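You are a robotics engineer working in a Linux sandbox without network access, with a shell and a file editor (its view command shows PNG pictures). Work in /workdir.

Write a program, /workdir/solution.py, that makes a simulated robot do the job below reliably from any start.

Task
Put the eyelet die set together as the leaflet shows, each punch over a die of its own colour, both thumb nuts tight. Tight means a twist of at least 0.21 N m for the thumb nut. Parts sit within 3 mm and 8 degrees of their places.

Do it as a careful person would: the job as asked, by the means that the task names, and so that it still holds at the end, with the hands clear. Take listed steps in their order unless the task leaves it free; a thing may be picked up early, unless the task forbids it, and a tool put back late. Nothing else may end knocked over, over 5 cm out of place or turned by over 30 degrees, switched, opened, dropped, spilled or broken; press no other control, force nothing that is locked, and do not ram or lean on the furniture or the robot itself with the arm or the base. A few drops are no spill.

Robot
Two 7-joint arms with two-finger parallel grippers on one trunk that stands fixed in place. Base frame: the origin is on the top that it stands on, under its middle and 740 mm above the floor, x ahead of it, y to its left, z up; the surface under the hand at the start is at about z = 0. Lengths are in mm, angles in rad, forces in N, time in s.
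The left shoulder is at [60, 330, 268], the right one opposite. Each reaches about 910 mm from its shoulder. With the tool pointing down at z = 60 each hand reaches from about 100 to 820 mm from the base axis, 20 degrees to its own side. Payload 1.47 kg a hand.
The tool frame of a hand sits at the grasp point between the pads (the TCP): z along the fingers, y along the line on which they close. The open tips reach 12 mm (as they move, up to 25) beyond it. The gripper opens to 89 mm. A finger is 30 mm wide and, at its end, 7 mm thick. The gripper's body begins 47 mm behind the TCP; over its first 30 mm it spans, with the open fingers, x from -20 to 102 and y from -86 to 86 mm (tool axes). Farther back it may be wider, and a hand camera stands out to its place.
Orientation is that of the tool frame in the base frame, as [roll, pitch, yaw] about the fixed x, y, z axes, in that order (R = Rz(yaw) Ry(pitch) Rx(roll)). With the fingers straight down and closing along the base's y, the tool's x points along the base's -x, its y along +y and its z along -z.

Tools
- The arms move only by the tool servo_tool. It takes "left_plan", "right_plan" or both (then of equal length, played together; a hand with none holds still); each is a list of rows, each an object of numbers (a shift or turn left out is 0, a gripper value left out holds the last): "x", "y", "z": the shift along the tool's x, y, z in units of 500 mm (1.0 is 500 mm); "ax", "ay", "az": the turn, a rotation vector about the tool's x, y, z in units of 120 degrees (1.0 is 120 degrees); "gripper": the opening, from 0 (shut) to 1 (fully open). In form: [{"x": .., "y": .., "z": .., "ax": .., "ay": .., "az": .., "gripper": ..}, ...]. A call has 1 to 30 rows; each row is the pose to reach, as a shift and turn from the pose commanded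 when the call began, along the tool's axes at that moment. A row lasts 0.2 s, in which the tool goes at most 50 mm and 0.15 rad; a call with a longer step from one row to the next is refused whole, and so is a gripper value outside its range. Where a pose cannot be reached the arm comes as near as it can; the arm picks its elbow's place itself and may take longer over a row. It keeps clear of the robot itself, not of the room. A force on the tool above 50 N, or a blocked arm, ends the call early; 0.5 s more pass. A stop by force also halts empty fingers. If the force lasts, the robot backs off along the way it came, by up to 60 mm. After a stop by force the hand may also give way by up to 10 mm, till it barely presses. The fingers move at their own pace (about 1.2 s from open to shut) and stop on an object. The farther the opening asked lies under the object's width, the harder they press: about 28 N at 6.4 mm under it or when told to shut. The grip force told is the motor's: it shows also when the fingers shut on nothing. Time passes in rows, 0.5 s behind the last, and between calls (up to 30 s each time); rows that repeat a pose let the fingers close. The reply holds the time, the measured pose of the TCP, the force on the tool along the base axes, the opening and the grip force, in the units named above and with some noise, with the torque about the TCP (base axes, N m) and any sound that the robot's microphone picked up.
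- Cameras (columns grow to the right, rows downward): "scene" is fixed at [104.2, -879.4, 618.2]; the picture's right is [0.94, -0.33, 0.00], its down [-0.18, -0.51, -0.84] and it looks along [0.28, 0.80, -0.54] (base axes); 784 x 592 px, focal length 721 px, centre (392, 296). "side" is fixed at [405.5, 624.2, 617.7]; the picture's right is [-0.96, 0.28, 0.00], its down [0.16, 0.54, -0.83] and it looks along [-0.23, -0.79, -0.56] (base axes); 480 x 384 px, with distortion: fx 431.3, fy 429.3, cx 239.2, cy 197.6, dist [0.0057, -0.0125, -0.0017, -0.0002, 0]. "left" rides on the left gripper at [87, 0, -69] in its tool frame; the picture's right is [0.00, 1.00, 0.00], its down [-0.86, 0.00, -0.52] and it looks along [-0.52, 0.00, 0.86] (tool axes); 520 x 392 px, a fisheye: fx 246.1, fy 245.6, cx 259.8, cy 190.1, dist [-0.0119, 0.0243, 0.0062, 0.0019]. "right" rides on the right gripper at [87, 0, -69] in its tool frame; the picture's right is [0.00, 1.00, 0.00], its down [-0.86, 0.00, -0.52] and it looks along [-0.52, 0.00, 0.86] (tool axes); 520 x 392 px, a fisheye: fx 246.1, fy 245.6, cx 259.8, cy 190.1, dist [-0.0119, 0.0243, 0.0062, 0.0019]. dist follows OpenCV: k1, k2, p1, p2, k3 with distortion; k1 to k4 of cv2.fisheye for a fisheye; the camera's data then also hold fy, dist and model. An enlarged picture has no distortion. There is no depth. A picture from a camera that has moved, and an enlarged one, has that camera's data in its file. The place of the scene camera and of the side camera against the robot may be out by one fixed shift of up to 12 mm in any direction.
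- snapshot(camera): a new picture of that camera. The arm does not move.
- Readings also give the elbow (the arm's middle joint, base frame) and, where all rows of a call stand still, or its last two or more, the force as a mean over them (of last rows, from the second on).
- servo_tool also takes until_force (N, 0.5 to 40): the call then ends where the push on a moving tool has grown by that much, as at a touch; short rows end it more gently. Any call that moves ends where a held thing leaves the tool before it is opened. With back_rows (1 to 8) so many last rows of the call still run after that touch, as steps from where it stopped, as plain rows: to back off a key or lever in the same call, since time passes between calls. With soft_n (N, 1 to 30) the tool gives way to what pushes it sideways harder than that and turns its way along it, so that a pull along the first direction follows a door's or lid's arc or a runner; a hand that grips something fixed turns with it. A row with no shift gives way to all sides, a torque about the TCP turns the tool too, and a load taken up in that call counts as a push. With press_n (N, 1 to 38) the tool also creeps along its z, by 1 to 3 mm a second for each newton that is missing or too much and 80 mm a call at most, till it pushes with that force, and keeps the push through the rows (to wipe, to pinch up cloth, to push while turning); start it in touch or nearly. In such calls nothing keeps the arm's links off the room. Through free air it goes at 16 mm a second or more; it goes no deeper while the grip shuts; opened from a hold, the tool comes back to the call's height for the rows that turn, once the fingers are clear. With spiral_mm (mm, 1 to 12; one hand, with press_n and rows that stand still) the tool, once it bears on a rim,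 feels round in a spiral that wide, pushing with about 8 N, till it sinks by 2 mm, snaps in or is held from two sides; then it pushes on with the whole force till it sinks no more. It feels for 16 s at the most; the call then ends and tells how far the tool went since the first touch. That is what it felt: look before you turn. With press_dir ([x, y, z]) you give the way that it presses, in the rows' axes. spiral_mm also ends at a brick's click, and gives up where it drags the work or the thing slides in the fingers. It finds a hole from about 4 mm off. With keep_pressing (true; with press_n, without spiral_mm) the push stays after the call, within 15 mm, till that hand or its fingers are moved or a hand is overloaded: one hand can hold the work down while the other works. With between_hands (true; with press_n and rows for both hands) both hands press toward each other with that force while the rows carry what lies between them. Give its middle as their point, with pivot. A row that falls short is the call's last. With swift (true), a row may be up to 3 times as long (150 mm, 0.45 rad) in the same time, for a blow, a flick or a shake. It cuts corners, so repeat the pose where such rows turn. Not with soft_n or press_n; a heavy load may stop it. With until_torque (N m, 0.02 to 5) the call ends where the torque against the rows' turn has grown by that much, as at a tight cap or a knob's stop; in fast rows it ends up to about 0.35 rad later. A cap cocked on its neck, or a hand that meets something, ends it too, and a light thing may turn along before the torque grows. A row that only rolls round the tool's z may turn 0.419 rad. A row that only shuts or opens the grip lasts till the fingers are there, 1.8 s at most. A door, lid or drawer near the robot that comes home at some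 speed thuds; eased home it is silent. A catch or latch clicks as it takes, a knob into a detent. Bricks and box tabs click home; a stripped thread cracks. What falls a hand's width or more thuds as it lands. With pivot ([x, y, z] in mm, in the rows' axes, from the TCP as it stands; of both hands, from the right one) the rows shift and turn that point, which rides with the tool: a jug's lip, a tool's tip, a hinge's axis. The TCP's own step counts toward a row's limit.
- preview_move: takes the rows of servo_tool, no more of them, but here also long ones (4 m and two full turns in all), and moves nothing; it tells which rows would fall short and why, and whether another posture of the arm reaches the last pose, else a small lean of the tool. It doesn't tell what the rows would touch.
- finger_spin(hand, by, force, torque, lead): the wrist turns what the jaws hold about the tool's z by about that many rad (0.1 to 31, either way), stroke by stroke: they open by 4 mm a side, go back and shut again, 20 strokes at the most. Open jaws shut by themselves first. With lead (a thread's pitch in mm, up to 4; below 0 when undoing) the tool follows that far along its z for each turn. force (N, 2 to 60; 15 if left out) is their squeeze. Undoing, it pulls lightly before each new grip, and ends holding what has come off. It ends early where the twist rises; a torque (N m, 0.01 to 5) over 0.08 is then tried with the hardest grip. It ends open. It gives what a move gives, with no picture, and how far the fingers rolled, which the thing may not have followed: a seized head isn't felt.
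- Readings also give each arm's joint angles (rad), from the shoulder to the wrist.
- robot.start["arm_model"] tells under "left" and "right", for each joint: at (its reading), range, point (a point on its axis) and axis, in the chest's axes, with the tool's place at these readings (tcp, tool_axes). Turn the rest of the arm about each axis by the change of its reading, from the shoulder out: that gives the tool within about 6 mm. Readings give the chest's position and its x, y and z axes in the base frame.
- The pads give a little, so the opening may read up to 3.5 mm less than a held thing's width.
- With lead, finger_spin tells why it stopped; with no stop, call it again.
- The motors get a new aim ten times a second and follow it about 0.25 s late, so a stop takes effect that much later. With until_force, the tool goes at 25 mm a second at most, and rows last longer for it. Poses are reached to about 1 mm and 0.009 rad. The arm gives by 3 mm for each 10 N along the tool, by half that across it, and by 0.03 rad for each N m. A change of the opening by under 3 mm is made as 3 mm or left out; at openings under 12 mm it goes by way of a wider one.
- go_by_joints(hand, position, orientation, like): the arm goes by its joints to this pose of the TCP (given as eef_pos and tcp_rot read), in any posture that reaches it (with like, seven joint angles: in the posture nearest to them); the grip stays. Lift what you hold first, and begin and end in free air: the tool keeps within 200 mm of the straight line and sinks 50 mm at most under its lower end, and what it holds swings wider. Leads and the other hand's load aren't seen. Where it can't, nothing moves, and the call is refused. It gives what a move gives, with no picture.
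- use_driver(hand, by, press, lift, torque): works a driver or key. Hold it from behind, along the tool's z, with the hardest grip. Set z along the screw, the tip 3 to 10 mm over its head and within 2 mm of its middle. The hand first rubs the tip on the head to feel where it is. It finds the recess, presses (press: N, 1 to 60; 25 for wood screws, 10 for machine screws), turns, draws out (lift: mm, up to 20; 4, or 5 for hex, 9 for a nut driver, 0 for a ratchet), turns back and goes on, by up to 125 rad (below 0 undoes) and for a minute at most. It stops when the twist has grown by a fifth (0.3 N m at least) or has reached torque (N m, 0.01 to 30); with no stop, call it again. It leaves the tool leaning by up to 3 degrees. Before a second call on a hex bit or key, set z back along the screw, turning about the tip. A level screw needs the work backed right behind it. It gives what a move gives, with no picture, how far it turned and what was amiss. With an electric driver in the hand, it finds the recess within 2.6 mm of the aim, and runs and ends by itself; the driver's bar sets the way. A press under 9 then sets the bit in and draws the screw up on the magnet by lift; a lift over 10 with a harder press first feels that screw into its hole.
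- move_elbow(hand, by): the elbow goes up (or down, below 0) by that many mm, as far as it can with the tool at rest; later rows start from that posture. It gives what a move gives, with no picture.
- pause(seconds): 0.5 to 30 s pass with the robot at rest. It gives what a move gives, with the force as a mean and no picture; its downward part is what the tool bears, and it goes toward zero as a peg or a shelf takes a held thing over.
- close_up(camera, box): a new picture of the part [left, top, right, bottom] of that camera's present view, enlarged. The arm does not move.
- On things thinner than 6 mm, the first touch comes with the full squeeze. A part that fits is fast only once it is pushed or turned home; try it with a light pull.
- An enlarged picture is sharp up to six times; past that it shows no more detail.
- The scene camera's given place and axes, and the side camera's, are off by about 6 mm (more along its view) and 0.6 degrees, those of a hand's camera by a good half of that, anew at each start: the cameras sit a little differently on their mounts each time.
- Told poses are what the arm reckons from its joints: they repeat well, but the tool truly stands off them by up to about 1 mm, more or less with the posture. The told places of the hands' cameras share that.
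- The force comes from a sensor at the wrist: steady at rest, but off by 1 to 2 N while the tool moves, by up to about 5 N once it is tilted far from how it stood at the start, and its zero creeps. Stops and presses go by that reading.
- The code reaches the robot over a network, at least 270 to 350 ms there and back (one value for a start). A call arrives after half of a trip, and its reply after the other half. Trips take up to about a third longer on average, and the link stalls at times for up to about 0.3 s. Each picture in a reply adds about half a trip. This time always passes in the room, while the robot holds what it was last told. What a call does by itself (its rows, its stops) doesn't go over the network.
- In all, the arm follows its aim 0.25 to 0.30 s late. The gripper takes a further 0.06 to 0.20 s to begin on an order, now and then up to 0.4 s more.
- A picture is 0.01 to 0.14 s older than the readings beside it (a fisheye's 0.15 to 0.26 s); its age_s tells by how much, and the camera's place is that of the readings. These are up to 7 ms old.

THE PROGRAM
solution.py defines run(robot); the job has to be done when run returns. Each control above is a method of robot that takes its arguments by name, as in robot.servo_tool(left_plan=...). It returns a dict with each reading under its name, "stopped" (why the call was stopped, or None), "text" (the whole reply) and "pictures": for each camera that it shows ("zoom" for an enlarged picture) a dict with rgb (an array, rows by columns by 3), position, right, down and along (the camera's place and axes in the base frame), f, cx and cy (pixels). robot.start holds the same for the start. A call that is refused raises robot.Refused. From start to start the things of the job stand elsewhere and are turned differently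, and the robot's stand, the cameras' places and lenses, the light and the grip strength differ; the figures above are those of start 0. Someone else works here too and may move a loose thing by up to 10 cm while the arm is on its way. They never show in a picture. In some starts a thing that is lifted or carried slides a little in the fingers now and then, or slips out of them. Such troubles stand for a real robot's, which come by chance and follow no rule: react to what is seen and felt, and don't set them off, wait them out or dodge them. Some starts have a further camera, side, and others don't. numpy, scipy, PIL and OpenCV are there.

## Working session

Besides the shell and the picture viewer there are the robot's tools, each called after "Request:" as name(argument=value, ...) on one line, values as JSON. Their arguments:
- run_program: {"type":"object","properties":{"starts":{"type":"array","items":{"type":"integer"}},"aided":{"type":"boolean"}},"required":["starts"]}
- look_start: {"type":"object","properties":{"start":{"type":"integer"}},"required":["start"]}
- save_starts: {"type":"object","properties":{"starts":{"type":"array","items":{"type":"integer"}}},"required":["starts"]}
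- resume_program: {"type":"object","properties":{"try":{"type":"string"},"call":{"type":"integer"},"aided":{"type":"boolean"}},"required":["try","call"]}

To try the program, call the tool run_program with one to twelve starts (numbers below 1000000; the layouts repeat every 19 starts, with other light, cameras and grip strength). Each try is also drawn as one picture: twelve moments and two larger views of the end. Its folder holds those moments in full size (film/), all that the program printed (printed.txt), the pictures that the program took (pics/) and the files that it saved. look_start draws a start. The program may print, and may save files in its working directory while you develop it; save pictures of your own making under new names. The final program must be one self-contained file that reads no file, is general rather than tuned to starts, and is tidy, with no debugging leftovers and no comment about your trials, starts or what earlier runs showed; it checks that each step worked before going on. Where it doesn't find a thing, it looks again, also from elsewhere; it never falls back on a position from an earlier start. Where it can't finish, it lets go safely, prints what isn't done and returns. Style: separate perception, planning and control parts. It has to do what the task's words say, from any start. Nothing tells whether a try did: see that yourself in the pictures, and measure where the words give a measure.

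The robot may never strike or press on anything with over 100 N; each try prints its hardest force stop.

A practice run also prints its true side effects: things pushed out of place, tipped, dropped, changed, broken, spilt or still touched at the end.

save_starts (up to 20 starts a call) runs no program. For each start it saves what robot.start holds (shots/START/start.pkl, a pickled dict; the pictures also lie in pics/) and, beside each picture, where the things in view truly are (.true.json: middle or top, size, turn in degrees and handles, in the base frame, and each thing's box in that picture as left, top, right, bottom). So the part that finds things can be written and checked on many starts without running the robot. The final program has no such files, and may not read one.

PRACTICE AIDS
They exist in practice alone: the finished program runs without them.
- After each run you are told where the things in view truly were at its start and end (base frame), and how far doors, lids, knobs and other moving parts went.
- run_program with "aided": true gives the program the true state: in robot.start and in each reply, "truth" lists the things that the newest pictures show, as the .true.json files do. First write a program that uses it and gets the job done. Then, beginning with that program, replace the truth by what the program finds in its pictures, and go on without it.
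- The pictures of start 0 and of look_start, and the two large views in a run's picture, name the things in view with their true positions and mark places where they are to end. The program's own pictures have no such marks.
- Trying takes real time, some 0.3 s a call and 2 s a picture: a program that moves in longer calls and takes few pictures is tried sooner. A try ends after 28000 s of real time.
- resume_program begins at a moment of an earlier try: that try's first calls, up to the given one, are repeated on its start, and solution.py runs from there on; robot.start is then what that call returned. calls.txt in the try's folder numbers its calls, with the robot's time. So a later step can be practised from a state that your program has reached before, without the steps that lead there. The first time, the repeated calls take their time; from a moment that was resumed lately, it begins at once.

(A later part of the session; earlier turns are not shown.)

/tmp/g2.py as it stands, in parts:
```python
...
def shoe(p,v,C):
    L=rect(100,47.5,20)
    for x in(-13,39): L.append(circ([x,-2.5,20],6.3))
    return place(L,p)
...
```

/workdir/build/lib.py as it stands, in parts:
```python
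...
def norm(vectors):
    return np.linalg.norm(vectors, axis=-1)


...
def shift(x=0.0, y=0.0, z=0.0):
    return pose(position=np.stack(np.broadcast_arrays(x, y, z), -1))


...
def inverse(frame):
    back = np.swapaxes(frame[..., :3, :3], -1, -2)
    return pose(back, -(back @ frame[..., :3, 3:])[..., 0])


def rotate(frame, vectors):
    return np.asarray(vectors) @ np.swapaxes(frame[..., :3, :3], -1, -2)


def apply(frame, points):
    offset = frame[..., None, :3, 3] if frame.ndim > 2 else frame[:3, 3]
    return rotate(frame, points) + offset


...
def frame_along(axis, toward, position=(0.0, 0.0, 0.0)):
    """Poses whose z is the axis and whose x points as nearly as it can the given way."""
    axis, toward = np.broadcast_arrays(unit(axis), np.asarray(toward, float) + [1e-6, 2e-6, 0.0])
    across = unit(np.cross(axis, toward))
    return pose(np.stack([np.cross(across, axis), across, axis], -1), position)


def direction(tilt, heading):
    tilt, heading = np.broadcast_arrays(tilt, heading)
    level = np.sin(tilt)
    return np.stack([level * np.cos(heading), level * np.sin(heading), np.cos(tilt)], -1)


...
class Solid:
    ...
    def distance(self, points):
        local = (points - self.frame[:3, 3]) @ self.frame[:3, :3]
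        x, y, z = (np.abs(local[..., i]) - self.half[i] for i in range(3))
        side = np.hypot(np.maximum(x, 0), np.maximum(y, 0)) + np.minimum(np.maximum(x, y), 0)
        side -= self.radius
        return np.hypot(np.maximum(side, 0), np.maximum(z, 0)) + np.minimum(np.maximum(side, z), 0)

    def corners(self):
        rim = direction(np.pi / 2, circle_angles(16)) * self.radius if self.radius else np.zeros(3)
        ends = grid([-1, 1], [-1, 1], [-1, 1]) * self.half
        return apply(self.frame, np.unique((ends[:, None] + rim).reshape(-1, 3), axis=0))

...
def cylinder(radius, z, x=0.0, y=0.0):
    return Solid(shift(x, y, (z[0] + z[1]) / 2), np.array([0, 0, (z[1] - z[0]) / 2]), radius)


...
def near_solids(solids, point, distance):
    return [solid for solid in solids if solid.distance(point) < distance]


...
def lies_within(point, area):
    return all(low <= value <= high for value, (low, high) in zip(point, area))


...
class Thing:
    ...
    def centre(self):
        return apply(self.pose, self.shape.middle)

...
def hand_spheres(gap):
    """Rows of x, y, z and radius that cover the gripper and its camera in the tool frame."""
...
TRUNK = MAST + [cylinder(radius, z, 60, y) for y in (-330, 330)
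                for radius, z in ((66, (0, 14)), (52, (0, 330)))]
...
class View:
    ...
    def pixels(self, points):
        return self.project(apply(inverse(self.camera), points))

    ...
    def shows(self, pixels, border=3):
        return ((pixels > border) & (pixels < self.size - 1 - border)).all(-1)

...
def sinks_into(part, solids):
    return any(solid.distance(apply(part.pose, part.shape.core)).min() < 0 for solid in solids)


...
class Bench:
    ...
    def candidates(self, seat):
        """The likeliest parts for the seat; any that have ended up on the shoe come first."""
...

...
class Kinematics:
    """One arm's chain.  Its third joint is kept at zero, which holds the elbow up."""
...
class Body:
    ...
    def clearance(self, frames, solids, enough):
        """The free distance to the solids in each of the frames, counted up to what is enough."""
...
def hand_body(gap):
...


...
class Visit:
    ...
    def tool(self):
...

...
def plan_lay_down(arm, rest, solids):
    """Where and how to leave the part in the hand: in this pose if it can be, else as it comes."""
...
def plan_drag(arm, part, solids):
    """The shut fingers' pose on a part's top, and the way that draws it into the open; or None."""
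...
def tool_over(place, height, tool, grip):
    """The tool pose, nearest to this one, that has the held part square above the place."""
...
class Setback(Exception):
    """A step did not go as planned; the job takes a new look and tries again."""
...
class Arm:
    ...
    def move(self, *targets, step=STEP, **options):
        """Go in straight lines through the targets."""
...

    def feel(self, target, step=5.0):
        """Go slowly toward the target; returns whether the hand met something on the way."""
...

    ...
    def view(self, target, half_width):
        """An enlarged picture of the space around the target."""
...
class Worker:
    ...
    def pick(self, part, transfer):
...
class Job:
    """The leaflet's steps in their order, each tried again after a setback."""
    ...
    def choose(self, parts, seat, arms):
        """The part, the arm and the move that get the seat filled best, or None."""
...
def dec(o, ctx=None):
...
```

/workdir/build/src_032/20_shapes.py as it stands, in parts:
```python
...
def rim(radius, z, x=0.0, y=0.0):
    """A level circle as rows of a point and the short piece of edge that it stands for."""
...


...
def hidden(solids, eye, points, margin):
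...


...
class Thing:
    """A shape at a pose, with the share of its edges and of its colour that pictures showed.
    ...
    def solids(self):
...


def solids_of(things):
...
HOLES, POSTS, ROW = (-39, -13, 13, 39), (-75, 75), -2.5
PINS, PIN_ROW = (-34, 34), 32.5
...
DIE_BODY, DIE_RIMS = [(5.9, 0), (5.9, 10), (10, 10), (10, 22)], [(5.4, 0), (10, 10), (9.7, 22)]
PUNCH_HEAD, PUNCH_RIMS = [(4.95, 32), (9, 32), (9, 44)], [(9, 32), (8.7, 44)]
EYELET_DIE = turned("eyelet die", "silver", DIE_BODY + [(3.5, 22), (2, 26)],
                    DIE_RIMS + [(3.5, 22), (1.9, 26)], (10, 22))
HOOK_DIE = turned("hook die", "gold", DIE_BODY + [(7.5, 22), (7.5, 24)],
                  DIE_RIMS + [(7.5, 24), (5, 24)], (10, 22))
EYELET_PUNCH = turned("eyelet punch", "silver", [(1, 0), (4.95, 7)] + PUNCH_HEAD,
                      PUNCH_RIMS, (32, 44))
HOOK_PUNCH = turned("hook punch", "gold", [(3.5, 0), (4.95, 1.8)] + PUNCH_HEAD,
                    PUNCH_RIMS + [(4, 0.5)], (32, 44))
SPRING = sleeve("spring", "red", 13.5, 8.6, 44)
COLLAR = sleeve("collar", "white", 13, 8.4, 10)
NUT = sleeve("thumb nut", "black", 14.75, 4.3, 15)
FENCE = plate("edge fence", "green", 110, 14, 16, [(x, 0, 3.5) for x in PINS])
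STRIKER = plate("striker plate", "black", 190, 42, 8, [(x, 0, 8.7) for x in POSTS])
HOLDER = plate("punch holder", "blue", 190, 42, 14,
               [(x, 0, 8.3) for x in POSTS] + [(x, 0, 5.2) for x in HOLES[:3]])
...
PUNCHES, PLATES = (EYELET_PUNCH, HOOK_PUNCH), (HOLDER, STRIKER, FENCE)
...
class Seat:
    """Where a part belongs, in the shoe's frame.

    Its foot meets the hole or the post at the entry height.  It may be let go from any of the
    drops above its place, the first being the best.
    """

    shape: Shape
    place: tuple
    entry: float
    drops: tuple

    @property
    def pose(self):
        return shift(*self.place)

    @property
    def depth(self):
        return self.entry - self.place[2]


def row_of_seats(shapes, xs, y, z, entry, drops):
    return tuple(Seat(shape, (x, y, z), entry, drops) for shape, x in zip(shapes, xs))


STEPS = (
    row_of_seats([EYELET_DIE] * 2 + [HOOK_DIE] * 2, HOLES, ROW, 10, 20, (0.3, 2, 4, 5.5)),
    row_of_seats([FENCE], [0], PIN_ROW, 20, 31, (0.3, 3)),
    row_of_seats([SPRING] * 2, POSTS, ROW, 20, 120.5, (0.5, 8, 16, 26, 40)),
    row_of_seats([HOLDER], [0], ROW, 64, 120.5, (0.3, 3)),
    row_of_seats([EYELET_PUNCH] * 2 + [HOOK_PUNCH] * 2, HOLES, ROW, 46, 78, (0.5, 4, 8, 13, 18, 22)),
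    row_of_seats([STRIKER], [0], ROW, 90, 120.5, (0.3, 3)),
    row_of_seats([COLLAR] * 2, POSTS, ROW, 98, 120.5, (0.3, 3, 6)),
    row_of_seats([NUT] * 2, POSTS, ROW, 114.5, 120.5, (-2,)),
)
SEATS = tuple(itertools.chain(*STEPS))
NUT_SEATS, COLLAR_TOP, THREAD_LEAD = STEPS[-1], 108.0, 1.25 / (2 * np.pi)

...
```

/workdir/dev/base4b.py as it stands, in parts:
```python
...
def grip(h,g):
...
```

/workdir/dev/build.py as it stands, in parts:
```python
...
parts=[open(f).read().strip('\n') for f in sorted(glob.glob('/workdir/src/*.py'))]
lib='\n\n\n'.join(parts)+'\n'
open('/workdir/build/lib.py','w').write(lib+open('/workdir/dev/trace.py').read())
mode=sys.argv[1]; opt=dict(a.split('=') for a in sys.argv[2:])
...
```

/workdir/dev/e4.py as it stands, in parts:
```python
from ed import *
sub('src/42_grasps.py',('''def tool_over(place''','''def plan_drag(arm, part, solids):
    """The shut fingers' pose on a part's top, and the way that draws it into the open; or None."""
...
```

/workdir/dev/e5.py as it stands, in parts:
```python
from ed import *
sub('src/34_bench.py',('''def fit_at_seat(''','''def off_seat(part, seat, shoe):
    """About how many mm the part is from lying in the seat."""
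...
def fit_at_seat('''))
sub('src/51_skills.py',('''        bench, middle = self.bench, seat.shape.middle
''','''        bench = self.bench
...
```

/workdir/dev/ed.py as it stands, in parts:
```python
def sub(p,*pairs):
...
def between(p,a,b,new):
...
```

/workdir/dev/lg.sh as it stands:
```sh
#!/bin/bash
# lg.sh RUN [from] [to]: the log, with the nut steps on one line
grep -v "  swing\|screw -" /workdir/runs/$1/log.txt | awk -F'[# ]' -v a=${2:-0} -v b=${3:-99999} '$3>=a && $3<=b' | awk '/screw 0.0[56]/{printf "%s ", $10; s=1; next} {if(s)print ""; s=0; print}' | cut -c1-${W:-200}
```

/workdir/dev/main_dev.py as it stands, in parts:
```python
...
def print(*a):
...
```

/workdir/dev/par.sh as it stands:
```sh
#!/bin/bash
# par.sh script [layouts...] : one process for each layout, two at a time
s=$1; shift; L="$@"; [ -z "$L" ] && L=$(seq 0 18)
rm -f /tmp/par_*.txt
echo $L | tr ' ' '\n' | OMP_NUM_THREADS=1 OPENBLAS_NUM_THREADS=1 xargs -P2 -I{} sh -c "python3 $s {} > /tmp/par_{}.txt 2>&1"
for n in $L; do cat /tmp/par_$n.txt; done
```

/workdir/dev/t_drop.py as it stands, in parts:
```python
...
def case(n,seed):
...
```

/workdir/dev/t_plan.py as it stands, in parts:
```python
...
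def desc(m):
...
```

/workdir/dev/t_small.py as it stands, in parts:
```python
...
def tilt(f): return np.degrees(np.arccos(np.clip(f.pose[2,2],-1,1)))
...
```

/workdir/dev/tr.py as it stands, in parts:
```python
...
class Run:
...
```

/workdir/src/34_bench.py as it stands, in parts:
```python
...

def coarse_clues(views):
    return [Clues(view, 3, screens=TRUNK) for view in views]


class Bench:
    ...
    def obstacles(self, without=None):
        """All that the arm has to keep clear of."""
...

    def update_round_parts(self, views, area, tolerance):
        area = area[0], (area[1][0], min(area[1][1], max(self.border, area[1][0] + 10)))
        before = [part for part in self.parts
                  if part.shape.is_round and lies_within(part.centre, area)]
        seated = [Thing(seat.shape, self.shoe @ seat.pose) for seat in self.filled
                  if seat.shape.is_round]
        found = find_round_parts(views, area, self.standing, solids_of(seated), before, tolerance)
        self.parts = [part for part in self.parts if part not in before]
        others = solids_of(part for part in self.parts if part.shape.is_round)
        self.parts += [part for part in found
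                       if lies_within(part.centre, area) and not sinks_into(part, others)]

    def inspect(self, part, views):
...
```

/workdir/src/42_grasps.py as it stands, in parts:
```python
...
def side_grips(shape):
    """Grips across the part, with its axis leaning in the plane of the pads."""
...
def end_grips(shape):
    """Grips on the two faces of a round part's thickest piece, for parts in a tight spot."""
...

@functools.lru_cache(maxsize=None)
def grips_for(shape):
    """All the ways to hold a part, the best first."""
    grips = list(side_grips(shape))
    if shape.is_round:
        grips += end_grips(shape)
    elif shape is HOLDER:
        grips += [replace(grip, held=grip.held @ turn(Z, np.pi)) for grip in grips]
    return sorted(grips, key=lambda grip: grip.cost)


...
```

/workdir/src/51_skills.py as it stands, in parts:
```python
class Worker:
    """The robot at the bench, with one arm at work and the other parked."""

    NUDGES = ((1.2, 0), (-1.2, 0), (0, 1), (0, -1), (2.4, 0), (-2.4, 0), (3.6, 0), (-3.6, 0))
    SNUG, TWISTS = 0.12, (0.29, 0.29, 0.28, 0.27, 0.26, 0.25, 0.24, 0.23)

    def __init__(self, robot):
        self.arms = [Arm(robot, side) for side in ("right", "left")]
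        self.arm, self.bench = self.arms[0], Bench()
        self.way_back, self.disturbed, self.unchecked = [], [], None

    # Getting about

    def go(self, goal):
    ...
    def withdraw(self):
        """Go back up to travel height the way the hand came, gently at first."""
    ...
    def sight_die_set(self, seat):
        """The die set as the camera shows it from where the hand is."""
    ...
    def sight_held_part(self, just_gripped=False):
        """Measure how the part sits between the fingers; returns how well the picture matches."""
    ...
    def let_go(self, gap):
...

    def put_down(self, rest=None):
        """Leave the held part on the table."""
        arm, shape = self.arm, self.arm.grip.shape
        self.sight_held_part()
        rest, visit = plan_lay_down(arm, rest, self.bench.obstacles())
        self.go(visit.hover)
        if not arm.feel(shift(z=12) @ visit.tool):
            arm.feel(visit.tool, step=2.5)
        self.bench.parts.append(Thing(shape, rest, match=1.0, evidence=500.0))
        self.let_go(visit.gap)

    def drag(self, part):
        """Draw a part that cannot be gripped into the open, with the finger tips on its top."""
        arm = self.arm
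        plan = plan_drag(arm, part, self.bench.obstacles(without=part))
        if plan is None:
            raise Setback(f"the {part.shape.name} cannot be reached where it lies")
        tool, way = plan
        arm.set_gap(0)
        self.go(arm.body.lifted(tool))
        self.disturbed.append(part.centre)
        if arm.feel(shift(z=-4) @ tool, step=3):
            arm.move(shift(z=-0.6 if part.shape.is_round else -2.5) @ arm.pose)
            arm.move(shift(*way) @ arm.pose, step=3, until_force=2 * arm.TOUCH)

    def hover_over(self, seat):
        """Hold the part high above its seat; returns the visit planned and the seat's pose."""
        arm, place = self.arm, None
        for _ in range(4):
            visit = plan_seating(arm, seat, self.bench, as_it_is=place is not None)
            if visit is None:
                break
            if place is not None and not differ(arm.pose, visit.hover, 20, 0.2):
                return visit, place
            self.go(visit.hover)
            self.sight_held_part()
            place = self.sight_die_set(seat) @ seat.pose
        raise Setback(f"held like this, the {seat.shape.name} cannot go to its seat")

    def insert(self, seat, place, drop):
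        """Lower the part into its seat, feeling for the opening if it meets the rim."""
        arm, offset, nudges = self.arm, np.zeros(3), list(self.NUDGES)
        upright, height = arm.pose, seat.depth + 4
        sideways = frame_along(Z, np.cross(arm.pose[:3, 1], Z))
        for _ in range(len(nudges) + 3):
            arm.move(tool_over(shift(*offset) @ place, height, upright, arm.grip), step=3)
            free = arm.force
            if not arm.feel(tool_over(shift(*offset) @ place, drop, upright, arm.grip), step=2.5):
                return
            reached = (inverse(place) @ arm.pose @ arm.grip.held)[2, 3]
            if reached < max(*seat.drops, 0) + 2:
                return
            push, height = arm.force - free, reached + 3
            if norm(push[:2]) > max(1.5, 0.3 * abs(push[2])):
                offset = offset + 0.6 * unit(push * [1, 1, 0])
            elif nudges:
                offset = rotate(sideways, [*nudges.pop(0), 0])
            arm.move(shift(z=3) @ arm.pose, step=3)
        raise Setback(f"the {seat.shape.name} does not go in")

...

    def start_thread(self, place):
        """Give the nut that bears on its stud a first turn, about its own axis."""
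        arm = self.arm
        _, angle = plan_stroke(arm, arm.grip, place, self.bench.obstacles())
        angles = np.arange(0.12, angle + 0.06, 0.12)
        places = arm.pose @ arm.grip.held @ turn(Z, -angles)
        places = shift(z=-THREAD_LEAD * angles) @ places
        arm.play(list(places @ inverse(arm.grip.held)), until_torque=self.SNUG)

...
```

```bash
cd /workdir; cat > /tmp/e.py <<'EOF'
import sys; sys.path.insert(0,'/workdir/dev')
from ed import *
# 1. parts at the border of the area, and parts that the views do not show
sub('src/34_bench.py',
('''def coarse_clues(views):''','''def in_sight(part, views, occluders):
    """Whether any of the views has a fair share of the part in it."""
    points = apply(part.pose, part.shape.core)
    return any(np.mean(view.shows(view.pixels(points)) & ~hidden(occluders, view.eye, points, 0.0))
               > 0.3 for view in views)


def coarse_clues(views):'''),
('''        self.parts = [part for part in self.parts if part not in before]
        others = solids_of(part for part in self.parts if part.shape.is_round)
        self.parts += [part for part in found
                       if lies_within(part.centre, area) and not sinks_into(part, others)]
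''','''        found = [part for part in found if lies_within(part.centre, area)
                 or any(norm(part.centre - old.centre) < 15 for old in before)]
        occluders = TRUNK + solids_of(self.standing)
        unseen = [part for part in filter(is_convincing, before)
                  if not in_sight(part, views, occluders)]
        self.parts = [part for part in self.parts if part not in before]
        for batch in (found, unseen):
            others = solids_of(part for part in self.parts if part.shape.is_round)
            self.parts += [part for part in batch if not sinks_into(part, others)]
'''),
('''    def update_round_parts(self, views, area, tolerance):
''','''    def update_round_parts(self, views, area, tolerance):
        """Replace the round parts listed in the area, but for those that the views do not show."""
'''))
# 4. seats know where a part is guided
sub('src/20_shapes.py',
('''    Its foot meets the hole or the post at the entry height.  It may be let go from any of the
    drops above its place, the first being the best.
''','''    Its foot meets the hole or the post at the entry height, and is past all rims at the guided
    height.  It may be let go from any of the drops above its place, the first being the best.
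'''),
('''    entry: float
''','''    entry: float
    guided: float
'''),
('''def row_of_seats(shapes, xs, y, z, entry, drops):
    return tuple(Seat(shape, (x, y, z), entry, drops) for shape, x in zip(shapes, xs))
''','''def row_of_seats(shapes, xs, y, z, *details):
    return tuple(Seat(shape, (x, y, z), *details) for shape, x in zip(shapes, xs))
'''))
between('src/20_shapes.py','STEPS = (','SEATS = tuple','''STEPS = (
    row_of_seats([EYELET_DIE] * 2 + [HOOK_DIE] * 2, HOLES, ROW, 10, 20, 17, (0.3, 2, 4, 5.5)),
    row_of_seats([FENCE], [0], PIN_ROW, 20, 31, 27.5, (0.3, 3)),
    row_of_seats([SPRING] * 2, POSTS, ROW, 20, 120.5, 95, (0.5, 8, 16, 26, 40)),
    row_of_seats([HOLDER], [0], ROW, 64, 120.5, 96, (0.3, 3)),
    row_of_seats([EYELET_PUNCH] * 2 + [HOOK_PUNCH] * 2, HOLES, ROW, 46, 78, 69,
                 (0.5, 4, 8, 13, 18, 22)),
    row_of_seats([STRIKER], [0], ROW, 90, 120.5, 99, (0.3, 3)),
    row_of_seats([COLLAR] * 2, POSTS, ROW, 98, 120.5, 100.5, (0.3, 3, 6)),
    row_of_seats([NUT] * 2, POSTS, ROW, 114.5, 120.5, 117.8, (-2,)),
)
''')
between('src/51_skills.py','    def insert(self','    def start_thread','''    def height_over(self, place):
        return (inverse(place) @ self.arm.pose @ self.arm.grip.held)[2, 3]

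    def sink(self, place, drop):
        """Feel on toward the drop for as long as the part goes down; returns how far it has got."""
        arm, height, before = self.arm, self.height_over(place), np.inf
        while before - height > 1.0:
            blocked = arm.feel(shift(z=drop - height) @ arm.pose, step=2.5)
            height, before = self.height_over(place), height
            if not blocked or height < max(drop, 0) + 2:
                break
        return height

    def insert(self, seat, place, drop):
        """Lower the part into its seat, feeling for the opening if it meets the rim.

        After a touch all moves are relative, so that the hand stays where the rim has led it.
        """
        arm = self.arm
        arm.move(tool_over(place, seat.depth + 4, arm.pose, arm.grip), step=3)
        sideways = frame_along(Z, np.cross(arm.pose[:3, 1], Z))
        for nudge in np.diff(self.SEARCH, axis=0):
            if self.sink(place, drop) < max(seat.guided - seat.place[2], drop + 2):
                return
            arm.move(shift(z=3) @ arm.pose, step=3)
            arm.feel(shift(*rotate(sideways, [*nudge, 0])) @ arm.pose)
        raise Setback(f"the {seat.shape.name} does not go in")

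    def set_in(self, seat):
        """Take the held part to its seat and leave it there."""
        arm, self.unchecked = self.arm, seat
        visit, place = self.hover_over(seat)
        arm.move(tool_over(place, self.height_over(place), arm.pose, arm.grip), step=10)
        if arm.feel(tool_over(place, seat.depth + 8, arm.pose, arm.grip)):
            raise Setback("the hand met something above the seat")
        place = self.sight_die_set(seat) @ seat.pose
        self.sight_held_part()
        self.insert(seat, place, visit.drop)
        if seat.shape is NUT:
            self.start_thread(place)
        self.let_go(visit.gap)

''')
sub('src/51_skills.py',
('''    NUDGES = ((1.2, 0), (-1.2, 0), (0, 1), (0, -1), (2.4, 0), (-2.4, 0), (3.6, 0), (-3.6, 0))
''','''    SEARCH = ((0, 0), (1.2, 0), (-1.2, 0), (0, 1), (0, -1), (2.4, 0), (-2.4, 0), (0, 2), (0, -2),
              (3.6, 0), (-3.6, 0), (0, 0))
'''),
('''            self.sight_held_part()
            place = self.sight_die_set(seat) @ seat.pose
        raise''','''            place = self.sight_die_set(seat) @ seat.pose
            self.sight_held_part()
        raise'''))
between('src/51_skills.py','    def put_down(self','    def drag(self','''    def put_down(self, rest=None):
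        """Leave the held part on the table, at another spot if something is in the way."""
        arm, shape, unknown = self.arm, self.arm.grip.shape, []
        while True:
            self.sight_held_part()
            rest, visit = plan_lay_down(arm, rest, self.bench.obstacles() + unknown)
            self.go(visit.hover)
            if not arm.feel(shift(z=12) @ visit.tool):
                arm.feel(visit.tool, step=2.5)
            if arm.pose[2, 3] < visit.tool[2, 3] + 4.5:
                break
            spot = apply(rest, shape.middle)
            self.disturbed.append(spot)
            if len(unknown) == 2:
                break
            unknown.append(cylinder(shape.reach + 20, (0, 50), *spot[:2]))
            rest = None
            self.withdraw()
        self.bench.parts.append(Thing(shape, rest, match=1.0, evidence=500.0))
        self.let_go(visit.gap)

''')
EOF
python3 /tmp/e.py; python3 dev/build.py lib; grep -n "NUDGES\|insert\|set_in" dev/*.py | cut -c1-160 | grep -v main_close | head; cat dev/t_plan.py | head -40
```

```text
dev/base4.py:138:    h.move([*xy,z-3],until_force=6); brief(h,f'insert to {z:.1f}')
dev/base4b.py:138:    h.move([*xy,z-3],until_force=6); brief(h,f'insert to {z:.1f}')
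dev/calls.py:1:import sys; sys.path.insert(0,'/workdir/dev')
dev/data.py:2:sys.path.insert(0,'/workdir/build')
dev/exp0.py:27:    h.move([*xy,z-3],until_force=6); brief(h,f'insert to {z:.1f}')
dev/main_dev.py:74:    traced(Worker, 'insert', lambda r, w, seat, place, drop: f'drop {drop} at{(inverse(place) @ w.arm.pose @ w.arm.grip.held)[:3, 3]} F{w.arm
from t_small import *
import types
def bench_for(n):
    d=load(n); L=large(n); B=S.Bench()
    B.leaflets=[t for t in L if t.shape is S.LEAFLET]; B.boards=[t for t in L if t.shape.colour=='wood']
    B.shoe=[t for t in L if t.shape is S.SHOE][0].pose; B.parts=[t for t in L if t.shape in S.PLATES]
    F=[S.Thing(SH[a],p,m,t,e) for a,p,m,t,e in pickle.load(open(f'/workdir/build/small{n}.pkl','rb'))]
    import os
    if os.path.exists(f'/workdir/build/close{n}.pkl'):
        B.parts+=[S.Thing(SH[r[4]],r[5],r[6],r[7],r[8]) for r in pickle.load(open(f'/workdir/build/close{n}.pkl','rb'))]
    else:
        for t in small_truth(d): B.parts.append(min(F,key=lambda f:S.norm(f.centre-t['centre'])))
        B.parts+=sorted([f for f in F if f.shape is S.NUT and f.centre[1]<B.border],key=lambda f:-f.evidence)[:2]
    arms=[]
    for s in('right','left'):
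        k=S.Kinematics(d['start'],s); a=types.SimpleNamespace(kinematics=k,troubles=[],side=s,joints=k.rest); arms.append(a)
    return B,arms
def desc(m):
    g=m.grip; lean=np.degrees(np.arctan2(-g.held[0,2],-g.held[2,2]))
    return f"c{m.cost:.0f} lean{lean:.0f} g{g.cost:.0f} p{m.pick.cost:.0f} way{len(m.pick.way)} gap+{m.pick.gap-g.width:.0f}"+('' if m.rest is None else f' REST tilt{np.degrees(np.arccos(m.rest[2,2])):.0f}')
def run_plan(B,arms,out):
    J=S.Job.__new__(S.Job); J.bench=B; J.worker=types.SimpleNamespace(arms=arms,arm=arms[0])
    for seat in S.SEATS:
        P=B.candidates(seat); t0=time.time()
        if not P: out.append(f'  missing {seat.shape.name}'); B.filled+=(seat,); continue
        p,a,m=J.choose(P,seat,arms) or (P[0],None,None); dt=time.time()-t0
        if m is None or m.cost>19 or dt>12 or m.rest is not None: out.append(f"  {seat.shape.name}{seat.place[0]} at({p.centre[0]:.0f},{p.centre[1]:.0f}) tilt{tilt(p):.0f}: {(a.side[0]+' '+desc(m)) if m else 'NONE'} {dt:.0f}s")
        B.forget(p); B.filled+=(seat,)
if __name__=='__main__':
  for n in map(int,sys.argv[1:]):
    B,arms=bench_for(n); T0=time.time(); out=[]; run_plan(B,arms,out)
    print(n,f'{time.time()-T0:.0f}s',*out,sep='\n')
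```

```bash
cd /workdir; cat dev/tr.py; sed -n 1,200p dev/main_dev.py | cut -c1-220; W=170 dev/lg.sh 036_start49 540 600 | tail -40
```

```text
"""load a traced run"""
from data import *
import time
class Run:
    def __init__(s,name):
        s.f=glob.glob(f'/workdir/runs/{name}*')[0] if '_' not in name else f'/workdir/runs/{name}'
        s.d=pickle.load(open(s.f+'/rec.pkl','rb')); s.start=s.d['start']; s.log={l[0]:l for l in s.d['log']}
        s.files=sorted(glob.glob(s.f+'/pics/*_zoom.png'),key=lambda p:int(p.split('/')[-1].split('_')[0]))
    def image(s,i): return cv2.imread(s.files[i])[:,:,::-1].copy()
    def calls(s,name): return [(n,a,r) for k,n,a,r in s.d['trace'] if k==name]
    def get(s,name,n,k=0):
        _,a,r=[c for c in s.calls(name) if c[0]>=n][k]; return S.dec(a,s)[0],S.dec(r,s)
    def truth(s,n): return [l for l in s.d['log'] if l[0]<=n and l[1]=='close_up'][-1][3].get('truth',[])
class Rec:
    def __init__(s, robot, start, calls):
        s._r, s.start, s.Refused, s.log, s.t, s.n, s.truth, s.npic = robot, start, robot.Refused, [], start.get('t', 0), calls, {}, 0
        s.lines, s.trace, s.points = [], [], []
        s.note(robot.start)
    def note(s, r):
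        s.newest = r.get('truth') or []
    def __getattr__(s, name):
        f = getattr(s._r, name)
        def call(**kw):
            s.n += 1
            try: r = f(**kw)
            except s.Refused as e:
                s.log.append((s.n, name, kw, ('refused', str(e)))); say('REFUSED', name, str(e)[:300]); raise
            c = dict(r); c['pictures'] = {k: {a: b for a, b in v.items() if a != 'rgb'} for k, v in (r.get('pictures') or {}).items()}
            s.log.append((s.n, name, kw, c)); s.t = r.get('t', s.t); s.last = r
            if name == 'close_up': s.npic += 1; s.note(r)
            elif r.get('stopped') or 'sound' in r.get('text', ''):
                side = 'left' if 'left_plan' in kw or kw.get('hand') == 'left' else 'right'
                say('   stop:', str(r.get('stopped'))[:90], np.array(r[side + '_eef_pos']), 'F', r[side + '_ft_force'], 'M', r[side + '_moment'], 'gap', r[side + '_finger_gap'], [l for l in r['text'].splitlines() if 'sou
            return r
        return call
    def save(s):
        st = dict(s.start); st['pictures'] = {k: {a: b for a, b in v.items() if a != 'rgb'} for k, v in (st.get('pictures') or {}).items()}
        pickle.dump(dict(start=st, log=s.log, trace=s.trace, points=s.points), open('rec.pkl', 'wb'))
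        open('log.txt', 'w').write('\n'.join(s.lines) + '\n')
def say(*a): R.lines.append(f"[{R.t:.0f} #{R.n} p{R.npic}] " + ' '.join(str(x) for x in a))
def tag(t): return 'None' if t is None else f"{t.shape.name}{np.round(t.centre, 1)} tilt{np.degrees(np.arccos(np.clip(t.pose[2, 2], -1, 1))):.1f} m{t.match:.2f} t{t.tint:.2f} e{t.evidence:.0f}" + vs_truth(t)
_NAMES = {'spring': 'die spring', 'collar': 'nylon collar'}
def vs_truth(t):
    c = [x for x in R.newest if x['name'] == _NAMES.get(t.shape.name, t.shape.name)]
    if not c: return ''
    centre = apply(t.pose, [0, 0, 60.25]) if t.shape.name == 'die shoe' else t.centre
    x = min(c, key=lambda x: norm(centre - x['centre']))
    return f" | d{centre - x['centre']} tilt{x.get('tilt')}" + ('' if t.shape.is_round else f" dyaw{(np.degrees(np.arctan2(t.pose[1, 0], t.pose[0, 0])) - x['yaw'] + 180) % 360 - 180:.2f}")
def traced(owner, name, show=None, keep=True, before=None):
    f = owner[name] if isinstance(owner, dict) else getattr(owner, name)
    def g(*a, **k):
        if before: say(before(*a, **k))
        args, n, t0 = enc((a, k)) if keep else None, R.n, time.process_time()
        r = f(*a, **k)
        if keep: R.trace.append((name, n, args, enc(r)))
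        if show: say(f'  {name}', show(r, *a, **k), f'({time.process_time() - t0:.0f}s)' * (time.process_time() - t0 > 1.5))
        return r
    owner.__setitem__(name, g) if isinstance(owner, dict) else setattr(owner, name, g)
def move_text(m):
    if m is None: return 'NONE'
    g = m.grip; lean = np.degrees(np.arctan2(-g.held[0, 2], -g.held[2, 2]))
    return f"c{m.cost:.0f} lean{lean:.0f} held{g.held[:3, 3]} w{g.width} g{g.cost:.0f} p{m.pick.cost:.0f} way{len(m.pick.way)} gap+{m.pick.gap - g.width:.0f}" + ('' if m.rest is None else f' REST{m.rest[:3, 3]} tilt{np.d
def hand_text(r, part, view, *a):
    rel = lambda t: apply(inverse(view.tool), t.centre)
    return tag(r) + f' moved{rel(r) - rel(part)} rot{np.degrees(norm(np.cross(r.pose[:3, 2], part.pose[:3, 2]))):.1f}'
def instrument():
    G = globals(); view = Arm.view
    def view2(self, *a, **k):
        v = view(self, *a, **k); v.index, v.side = R.npic - 1, self.side; return v
    Arm.view = view2
    traced(Bench, 'find_die_set', lambda r, b, *a: tag(b.die_set) if r else r)
    traced(Bench, 'take_stock', lambda r, b, *a: f'{len(b.leaflets)} leaflets {[x.shape.name for x in b.boards]} ' + ' '.join(f'{p.shape.name}:{p.evidence:.0f}' for p in b.parts))
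    traced(Bench, 'inspect', lambda r, *a: tag(r))
    traced(Bench, 'update')
    traced(G, 'calibrate', lambda r, *a: tag(r))
    traced(G, 'fit_die_set', lambda r, d, *a: tag(r) + f' moved{r.pose[:3, 3] - d.pose[:3, 3]}')
    traced(G, 'fit_in_hand', hand_text)
    traced(G, 'fit_at_seat', lambda r, d, seat, *a: tag(r) + f' at{(inverse(d.pose @ seat.pose) @ r.pose)[:3, 3]}')
    traced(G, 'plan_move', lambda r, arm, *a: arm.side + ' ' + move_text(r))
    traced(G, 'plan_stroke', None, False)
    for name in EXTRA_TRACES:
        if name in G: traced(G, name, lambda r, *a, **k: tag(r) if isinstance(r, Thing) else str(r)[:200])
    traced(Job, 'fill', keep=False, before=lambda j, seat: f'FILL {seat.shape.name} {seat.place[0]}')
    traced(Worker, 'tighten', keep=False, before=lambda j, seat: f'TIGHTEN {seat.place[0]}')
    traced(Job, 'survey', keep=False, before=lambda j: 'SURVEY')
    traced(Worker, 'look_around', keep=False, before=lambda w, p: f'look_around {p}')
    traced(Worker, 'insert', lambda r, w, seat, place, drop: f'drop {drop} at{(inverse(place) @ w.arm.pose @ w.arm.grip.held)[:3, 3]} F{w.arm.force}', keep=False)
    traced(Worker, 'run_nut', keep=False, before=lambda j, seat, c: f'RUN DOWN {seat.place[0]}')
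    traced(Worker, 'feel_height', lambda r, w, *a: f'{r:.2f}', keep=False)
    traced(Arm, 'screw', lambda r, arm, angle, step, **k: f'{angle:.2f} {r} j7 {arm.joints[6]:.2f} Mz {arm.moment[2]} gap{arm.gap}', keep=False)
    traced(G, 'plan_drag', lambda r, *a: r and (r[0][:3, 3], r[1]))
    traced(Arm, 'swing', lambda r, *a: r, keep=False)
    elbow = Arm.raise_elbow
    def elbow2(arm):
        n, q, p = R.n, arm.joints, arm.pose; elbow(arm)
        if R.n > n: say('  elbow', q, '->', arm.joints, 'tool moved', arm.pose[:3, 3] - p[:3, 3], getattr(R, 'last', {}).get('text', '')[:60])
    Arm.raise_elbow = elbow2
    recover = Worker.recover
    def recover2(w):
        R.points.append((R.n, R.t, enc(dict(bench=w.bench, arms=w.arms, side=w.arm.side, way_back=w.way_back, disturbed=w.disturbed, unchecked=w.unchecked, surveys=JOB.surveys, tight=list(JOB.tight)))))
        R.save(); return recover(w)
    Worker.recover = recover2
EXTRA_TRACES = []
_print = print
SAID = []
def print(*a):
    say('PRINT', *a); _print(f'[{R.t:.0f} #{R.n}]', *a); SAID.append((len(JOB.bench.filled), str(a)))
    if 'Trying' in str(a) and 'left the tool' not in str(a) and not LEAVING and (SAID.count(SAID[-1]) >= (2 if 'cannot be reached' in str(a) else 3) or len(SAID) >= MAX_SETBACKS): raise KeyboardInterrupt
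LEAVING = False
_Job = Job
def run(robot):
    global R, JOB, T0
    T0 = time.time()
    state = RESUME and pickle.loads(zlib.decompress(base64.b64decode(RESUME)))
    start = dict(robot.start)
    if state:
        start = {**state['start'], **{k: v for k, v in start.items() if k != 'pictures'}}
        for side in ('left', 'right'): start['pictures'][side]['rgb'] = np.zeros((392, 520, 3), np.uint8)
    R = Rec(robot, start, state['n'] if state else 0); instrument()
    JOB = job = Job(R)
    if state:
        s = dec(state['state'], R); w = job.worker
        w.bench = job.bench = s['bench']; w.way_back, w.disturbed, job.surveys, job.tight = s['way_back'], s['disturbed'], s['surveys'], set(s['tight'])
        w.unchecked = s.get('unchecked')
        for arm, old in zip(w.arms, s['arms']):
            arm.grip, arm.troubles, arm.camera = old.grip, old.troubles, old.camera
            if arm.side == s['side']: w.arm = arm
        survey = job.survey
        def skip(): job.survey = survey; return True
        if job.bench.shoe is not None: job.survey = skip
    if STOP_AFTER is not None: globals()['STEPS_ALL'] = STEPS
    fill = job.fill
    def fill2(seat):
        if STOP_AFTER is not None and len(job.bench.filled) >= STOP_AFTER or R.t > TIME_LIMIT: raise KeyboardInterrupt
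        return fill(seat)
    job.fill = fill2
    try:
        job.work()
    except KeyboardInterrupt: print('dev stop')
    except Exception: say(traceback.format_exc()); _print(traceback.format_exc()[-350:])
    globals()['LEAVING'] = True
    try:
        job.worker.disturbed.clear(); job.persist(job.leave)
        _print('filled', len(job.bench.filled), 'tight', len(job.tight), 't', R.t, 'calls', R.n, 'cpu', round(time.process_time()), 'real', round(time.time() - T0))
    except Exception: say(traceback.format_exc()); _print(traceback.format_exc()[-350:])
    R.save()
[1319 #545 p191]   inspect hook punch[191.2 289.2  22. ] tilt0.0 m0.73 t0.90 e182 | d[ 0.23 -0.75  0.  ] tilt0 
[1319 #545 p191]   plan_move left c10 lean30 held[19.    0.   49.91] w18.0 g2 p2 way2 gap+14 
[1335 #551 p193]   fit_in_hand hook punch[191.7 289.1  22.1] tilt0.8 m0.75 t0.88 e77 | d[0.73 0.07 0.12] tilt1 moved[-0.24 -0.19  0.91] rot0.9 
[1344 #554 p194]   fit_in_hand hook punch[326.2 -30.2 153.9] tilt0.3 m0.75 t0.98 e82 | d[-0.77 -0.21 -0.12] tilt1 moved[-0.16  0.05  0.24] rot0.0 
[1344 #555 p195]   fit_die_set die shoe[338.3 -29.7  59.7] tilt0.1 m0.54 t0.24 e248 | d[-0.65 -0.73 -0.29] tilt0 dyaw-0.13 moved[-0.15  0.23 -0.54] 
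[1350 #558 p196]   fit_in_hand hook punch[325.8 -30.2 107.8] tilt0.3 m0.73 t0.98 e78 | d[-0.15 -0.23 -0.23] tilt1 moved[-0.15  0.06  0.12] rot0.0 
[1350 #559 p197]   fit_die_set die shoe[338.4 -29.2  59.6] tilt0.2 m0.50 t0.25 e173 | d[-0.56 -0.2  -0.35] tilt0 dyaw-0.54 moved[ 0.01  0.58 -0.6 ] 
[1357 #561 p197]   insert drop 13.0 at[-0.14  0.11 12.71] F[-0.2 -0.6 -0.1] 
[1365 #567 p199]   fit_die_set die shoe[338.3 -30.   59.8] tilt0.3 m0.67 t0.26 e886 | d[-0.69 -1.   -0.16] tilt0 dyaw-0.67 moved[-0.05 -0.67 -0.41] (2s)
[1365 #567 p199]   fit_at_seat hook punch[325.  -30.   67.3] tilt1.5 m0.77 t1.00 e80 | d[ 0.04 -0.02 -0.74] tilt0 at[-0.57 -0.41 -0.32] 
[1365 #567 p199] FILL hook punch 39
[1365 #567 p199]   plan_move right NONE 
[1365 #567 p199]   plan_move left NONE 
[1365 #567 p199]   plan_move right NONE (9s)
[1365 #567 p199]   plan_move left NONE (9s)
[1365 #567 p199]   plan_move right NONE (9s)
[1365 #567 p199]   plan_move left NONE (9s)
[1404 #573 p202]   inspect hook punch[353.   46.    7.7] tilt82.0 m0.70 t0.99 e207 | d[-0.05 -0.02 -0.29] tilt82 (6s)
[1404 #573 p202]   plan_move left NONE 
[1404 #573 p202]   plan_move left NONE (10s)
[1404 #573 p202]   plan_move left NONE (10s)
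[1404 #573 p202]   plan_drag None 
[1404 #573 p202] PRINT Trying again: the hook punch cannot be reached where it lies
[1404 #573 p202] FILL hook punch 39
[1404 #573 p202]   plan_move right NONE 
[1404 #573 p202]   plan_move left NONE 
[1404 #573 p202]   plan_move right NONE (10s)
[1404 #573 p202]   plan_move left NONE (10s)
[1404 #573 p202]   plan_move right NONE (10s)
[1404 #573 p202]   plan_move left NONE (10s)
[1444 #579 p205]   inspect hook punch[352.9  46.    7.7] tilt82.0 m0.62 t1.00 e195 | d[-0.07  0.04 -0.29] tilt82 (5s)
[1444 #579 p205]   plan_move left NONE 
[1444 #579 p205]   plan_move left NONE (11s)
[1444 #579 p205]   plan_move left NONE (11s)
[1444 #579 p205]   plan_drag None 
[1444 #579 p205] PRINT Trying again: the hook punch cannot be reached where it lies
[1444 #579 p205] PRINT dev stop
```

```bash
cd /workdir; cat > dev/t_shank.py <<'EOF'
from t_plan import *
from tr import Run
def state(run,call):
    R=Run(run); p=[p for p in R.d['points'] if p[0]==call][0]
    s=S.dec(p[2],R); B=s['bench']
    arms=[]
    for side in('right','left'):
        k=S.Kinematics(R.start,side); arms.append(types.SimpleNamespace(kinematics=k,troubles=[],side=side,joints=k.rest))
    return B,arms
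def plot(B,part,extra=(),name='view/m.png',c=None,half=130):
    c=part.centre if c is None else c; k=3.0; im=np.full((int(2*half*k),int(2*half*k),3),255,np.uint8)
    def px(p): return np.round((np.c_[-(p[:,1]-c[1]),-(p[:,0]-c[0])]+half)*k).astype(np.int32)
    for s in sorted(S.near_solids(B.obstacles(),c,200),key=lambda s:s.corners()[:,2].max()):
        h=s.corners()[:,2].max()
        if h<=0: continue
        g=int(max(0,230-h*1.7)); cv2.fillConvexPoly(im,cv2.convexHull(px(s.corners())),(g,g,g))
    for p in px(S.apply(part.pose,part.shape.skin)): cv2.circle(im,tuple(map(int,p)),2,(0,0,255),-1)
    for pts in extra:
        for p in px(pts): cv2.circle(im,tuple(map(int,p)),1,(255,0,0),-1)
    cv2.imwrite('/workdir/'+name,im)
if __name__=='__main__':
    B,arms=state('036_start49',573); seat=[s for s in S.SEATS if s not in B.filled][0]; part=B.candidates(seat)[0]
    print(part.centre,part.pose[:3,2],B.shoe[:3,3])
    J=S.Job.__new__(S.Job); J.bench=B; J.worker=types.SimpleNamespace(arms=arms,arm=arms[0]); t0=time.time()
    p,a,m=J.choose([part],seat,arms) or (part,None,None); print((a.side+' '+desc(m)) if m else 'NONE',time.time()-t0)
    extra=[]
    if m: extra=[S.apply(m.pick.tool,S.hand_spheres(m.pick.gap)[:,:3])]
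    for a in arms: d=S.plan_drag(a,part,B.obstacles(without=part)); print(d and (d[0][:3,3],d[1]))
    plot(B,part,extra)
EOF
cd dev; python3 t_shank.py
```

```text
[352.95  45.98   7.71] [ 0.04 -0.99  0.14] [338.32 -29.84   0.  ]
NONE 38.298041343688965
None
None
```

View /workdir/view/m.png

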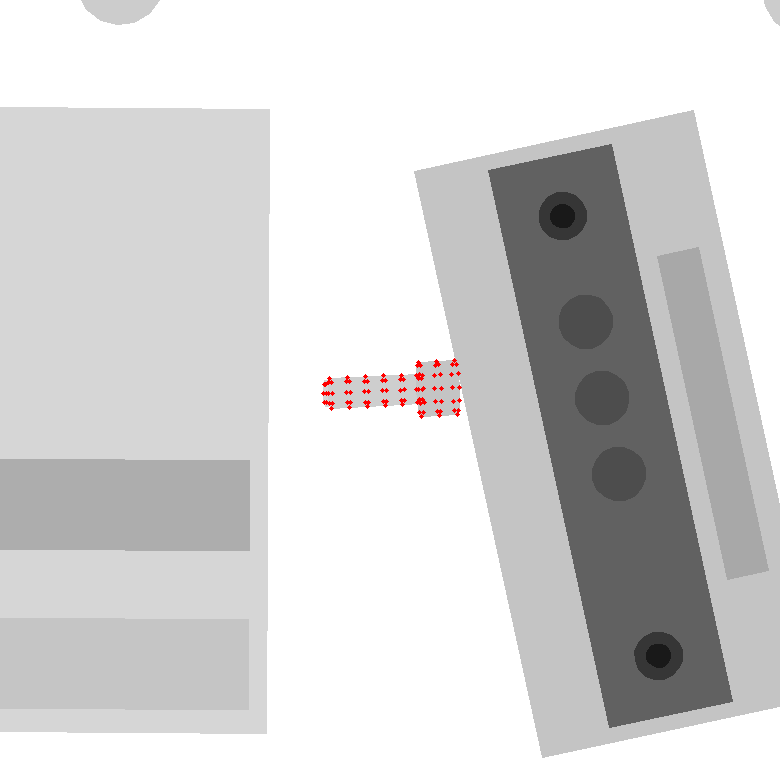

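```bash
cd /workdir; cat > /tmp/e.py <<'EOF'
import sys; sys.path.insert(0,'/workdir/dev')
from ed import *
sub('src/42_grasps.py',
('''@functools.lru_cache(maxsize=None)
def grips_for(shape):''','''def shank_grips(shape):
    """Grips on a punch's shank that keep clear of its head, for when that is hemmed in."""
    shank, head = replace(shape, grip_width=2 * SHANK_RADIUS, grip_span=(15, 31)), shape.solids[-1]
    for grip in side_grips(shank):
        if hand_body(grip.width).clearance(inverse(grip.held)[None], [head], 2)[0] >= 2:
            yield replace(grip, shape=shape, cost=grip.cost + 12, fits_seat=False)


@functools.lru_cache(maxsize=None)
def grips_for(shape):'''),
('''    if shape.is_round:
        grips += end_grips(shape)
    elif shape is HOLDER:''','''    if shape.is_round:
        grips += end_grips(shape)
    if shape in PUNCHES:
        grips += shank_grips(shape)
    if shape is HOLDER:'''))
sub('src/20_shapes.py',
('''PUNCH_HEAD, PUNCH_RIMS = [(4.95, 32), (9, 32), (9, 44)], [(9, 32), (8.7, 44)]
''','''SHANK_RADIUS = 4.95
PUNCH_HEAD, PUNCH_RIMS = [(SHANK_RADIUS, 32), (9, 32), (9, 44)], [(9, 32), (8.7, 44)]
'''),('[(1, 0), (4.95, 7)]','[(1, 0), (SHANK_RADIUS, 7)]'),('[(3.5, 0), (4.95, 1.8)]','[(3.5, 0), (SHANK_RADIUS, 1.8)]'))
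EOF
python3 /tmp/e.py; python3 dev/build.py lib; cd dev; python3 - <<'EOF'
from t_plan import *
import collections
G=S.grips_for(S.HOOK_PUNCH); print(len(G),collections.Counter(g.width for g in G))
print(collections.Counter(round(np.degrees(np.arctan2(-g.held[0,2],-g.held[2,2]))) for g in G if g.width<10))
EOF
python3 t_shank.py
```

```text
705 Counter({np.float64(18.0): 671, 9.9: 24, 12: 10})
Counter({-90: 4, 90: 4, -105: 3, 105: 3, -120: 2, 120: 2, -135: 2, 135: 2, -75: 1, 75: 1})
[352.95  45.98   7.71] [ 0.04 -0.99  0.14] [338.32 -29.84   0.  ]
right c25 lean75 g21 p1 way2 gap+14 REST tilt82 4.754272699356079
None
None
```

```bash
cd /workdir/dev; cat > t_against.py <<'EOF'
from t_drop import *
def against(n,seed):
    for k in range(50):
        B,arms,seat,t=case(n,seed*50+k+1000); rng=np.random.default_rng(seed*977+n+k)
        if t.centre[2]>16 and t.shape is not S.SPRING or t.centre[2]>23: continue
        walls=[s for s in B.obstacles(without=t) if s is not S.TABLE]
        pts=S.apply(t.pose,t.shape.skin)
        if pts[:,2].min()>1.5: continue
        d=S.direction(np.pi/2,rng.uniform(0,6.3))
        for step in range(0,70):
            if min(s.distance(pts+step*d).min() for s in walls)<0.8:
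                t.pose=S.shift(*(step*d))@t.pose; return B,arms,seat,t
if __name__=='__main__':
  for n in map(int,sys.argv[1:]):
    for seed in range(5):
        B,arms,seat,t=against(n,seed); J=S.Job.__new__(S.Job); J.bench=B; J.worker=types.SimpleNamespace(arms=arms,arm=arms[0]); t0=time.time()
        p,a,m=J.choose([t],seat,arms) or (t,None,None); dt=time.time()-t0
        drag='' if m else 'drag '+str([ (d:=S.plan_drag(a,t,B.obstacles(without=t))) and d[1] for a in arms])
        print(f"{n}/{seed} {seat.shape.name} at{t.centre} tilt{tilt(t):.0f}: {(a.side[0]+' '+desc(m)) if m else 'NONE'} {dt:.0f}s",drag)
EOF
time ./par.sh t_against.py > /tmp/against.txt; wc -l /tmp/against.txt; grep -c REST /tmp/against.txt; grep NONE /tmp/against.txt; grep -i "error" /tmp/against.txt | head
```

```text
95 /tmp/against.txt
38
0/0 hook die at[ 327.76 -129.25   12.  ] tilt180: NONE 59s drag [None, None]
5/3 hook die at[286.48 237.03  10.  ] tilt90: NONE 68s drag [array([25.87, 10.72,  0.  ]), array([25.87, 10.72,  0.  ])]
5/4 thumb nut at[266.09 -99.41  14.75] tilt90: NONE 7s drag [array([28.,  0.,  0.]), array([28.,  0.,  0.])]
7/1 collar at[397.75 251.56   5.  ] tilt0: NONE 3s drag [array([-25.87, -10.72,   0.  ]), array([-25.87, -10.72,   0.  ])]
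9/3 thumb nut at[473.23  62.63  14.75] tilt90: NONE 6s drag [array([ 10.72, -25.87,   0.  ]), array([ 10.72, -25.87,   0.  ])]
16/0 hook die at[316.14 -22.76  12.  ] tilt180: NONE 46s drag [array([ 10.72, -25.87,   0.  ]), array([ 10.72, -25.87,   0.  ])]
18/1 thumb nut at[335.27 -16.63  14.75] tilt90: NONE 6s drag [array([28.,  0.,  0.]), array([28.,  0.,  0.])]
real	6m25.836s
user	12m12.487s
sys	0m2.247s
```

```bash
cd /workdir; for f in runs/0[23]*/log.txt; do awk -v f=$(basename $(dirname $f)) '/FILL/{p=$5" "$6} /stop:.*left the tool|stop:.*no longer/{print f, p, $0}' $f | sed -E 's/stop:.*\[([^]]*)\] F.*gap/\1 gap/' | cut -c1-150; done | head -60; grep -h "stop:" runs/03*/log.txt | sed -E 's/.*stop: ([^[]*).*/\1/' | cut -c1-60 | sed -E 's/[0-9.]+/N/g' | sort | uniq -c | sort -rn | head
```

```text
025_start4 eyelet die [466 #240 p101]    502.9   5.  168.4 gap 0.0 []
026_start9 eyelet die [335 #149 p58]     294.4 -171.1  259.8 gap 0.0 []
026_start9 hook die [613 #245 p92]     323.  -119.5  168.2 gap 0.0 []
032_start4 eyelet die [255 #128 p49]    502.7   4.7 168.2 gap 0.0 []
032_start4 eyelet die [406 #171 p61]    162.1 -43.2 100.4 gap 0.0 []
032_start4 hook die [682 #284 p106]    214.4 -77.1 168.3 gap 0.0 []
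033_start1 eyelet punch [816 #365 p136]    369.1  39.7  50.9 gap 0.0 []
033_start16 hook die [335 #153 p60]    363.5 -74.2 110.3 gap 0.0 []
033_start16 thumb nut [1666 #746 p285]     175.  -106.7  161.4 gap 0.0 []
036_start38 spring -75 [518 #243 p94]     328.3 -106.1  163.8 gap 0.0 []
036_start38 punch holder [711 #326 p125]     350.4 -316.   138.3 gap 10.7 []
036_start45 eyelet punch [976 #460 p151]    439.5 136.4 119.7 gap 0.0 []
036_start45 collar 75 [1491 #683 p232]     412.5 -132.6  159.3 gap 0.0 []
036_start49 eyelet die [256 #125 p50]    358.1 145.9 149.5 gap 0.0 []
036_start49 hook punch [1284 #530 p184]    285.9  82.1 187.8 gap 0.0 []
     73 stopped in row N (right hand): the force on the tool changed
     39 stopped in row N (right hand): the force on the tool change
     39 stopped in row N (left hand): the force on the tool changed 
     18 stopped in row N (left hand): the force on the tool changed
     14 stopped in row N (right hand): the torque grew by the amount
      7 stopped in row N (left hand): the torque grew by the amount 
      6 stopped in row N (right hand): the torque grew by the amoun
      4 stopped in row N (right hand): the held thing left the tool;
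      4 stopped in row N (left hand): the held thing left the tool; 
      3 stopped in row N (left hand): the held thing left the tool;
```

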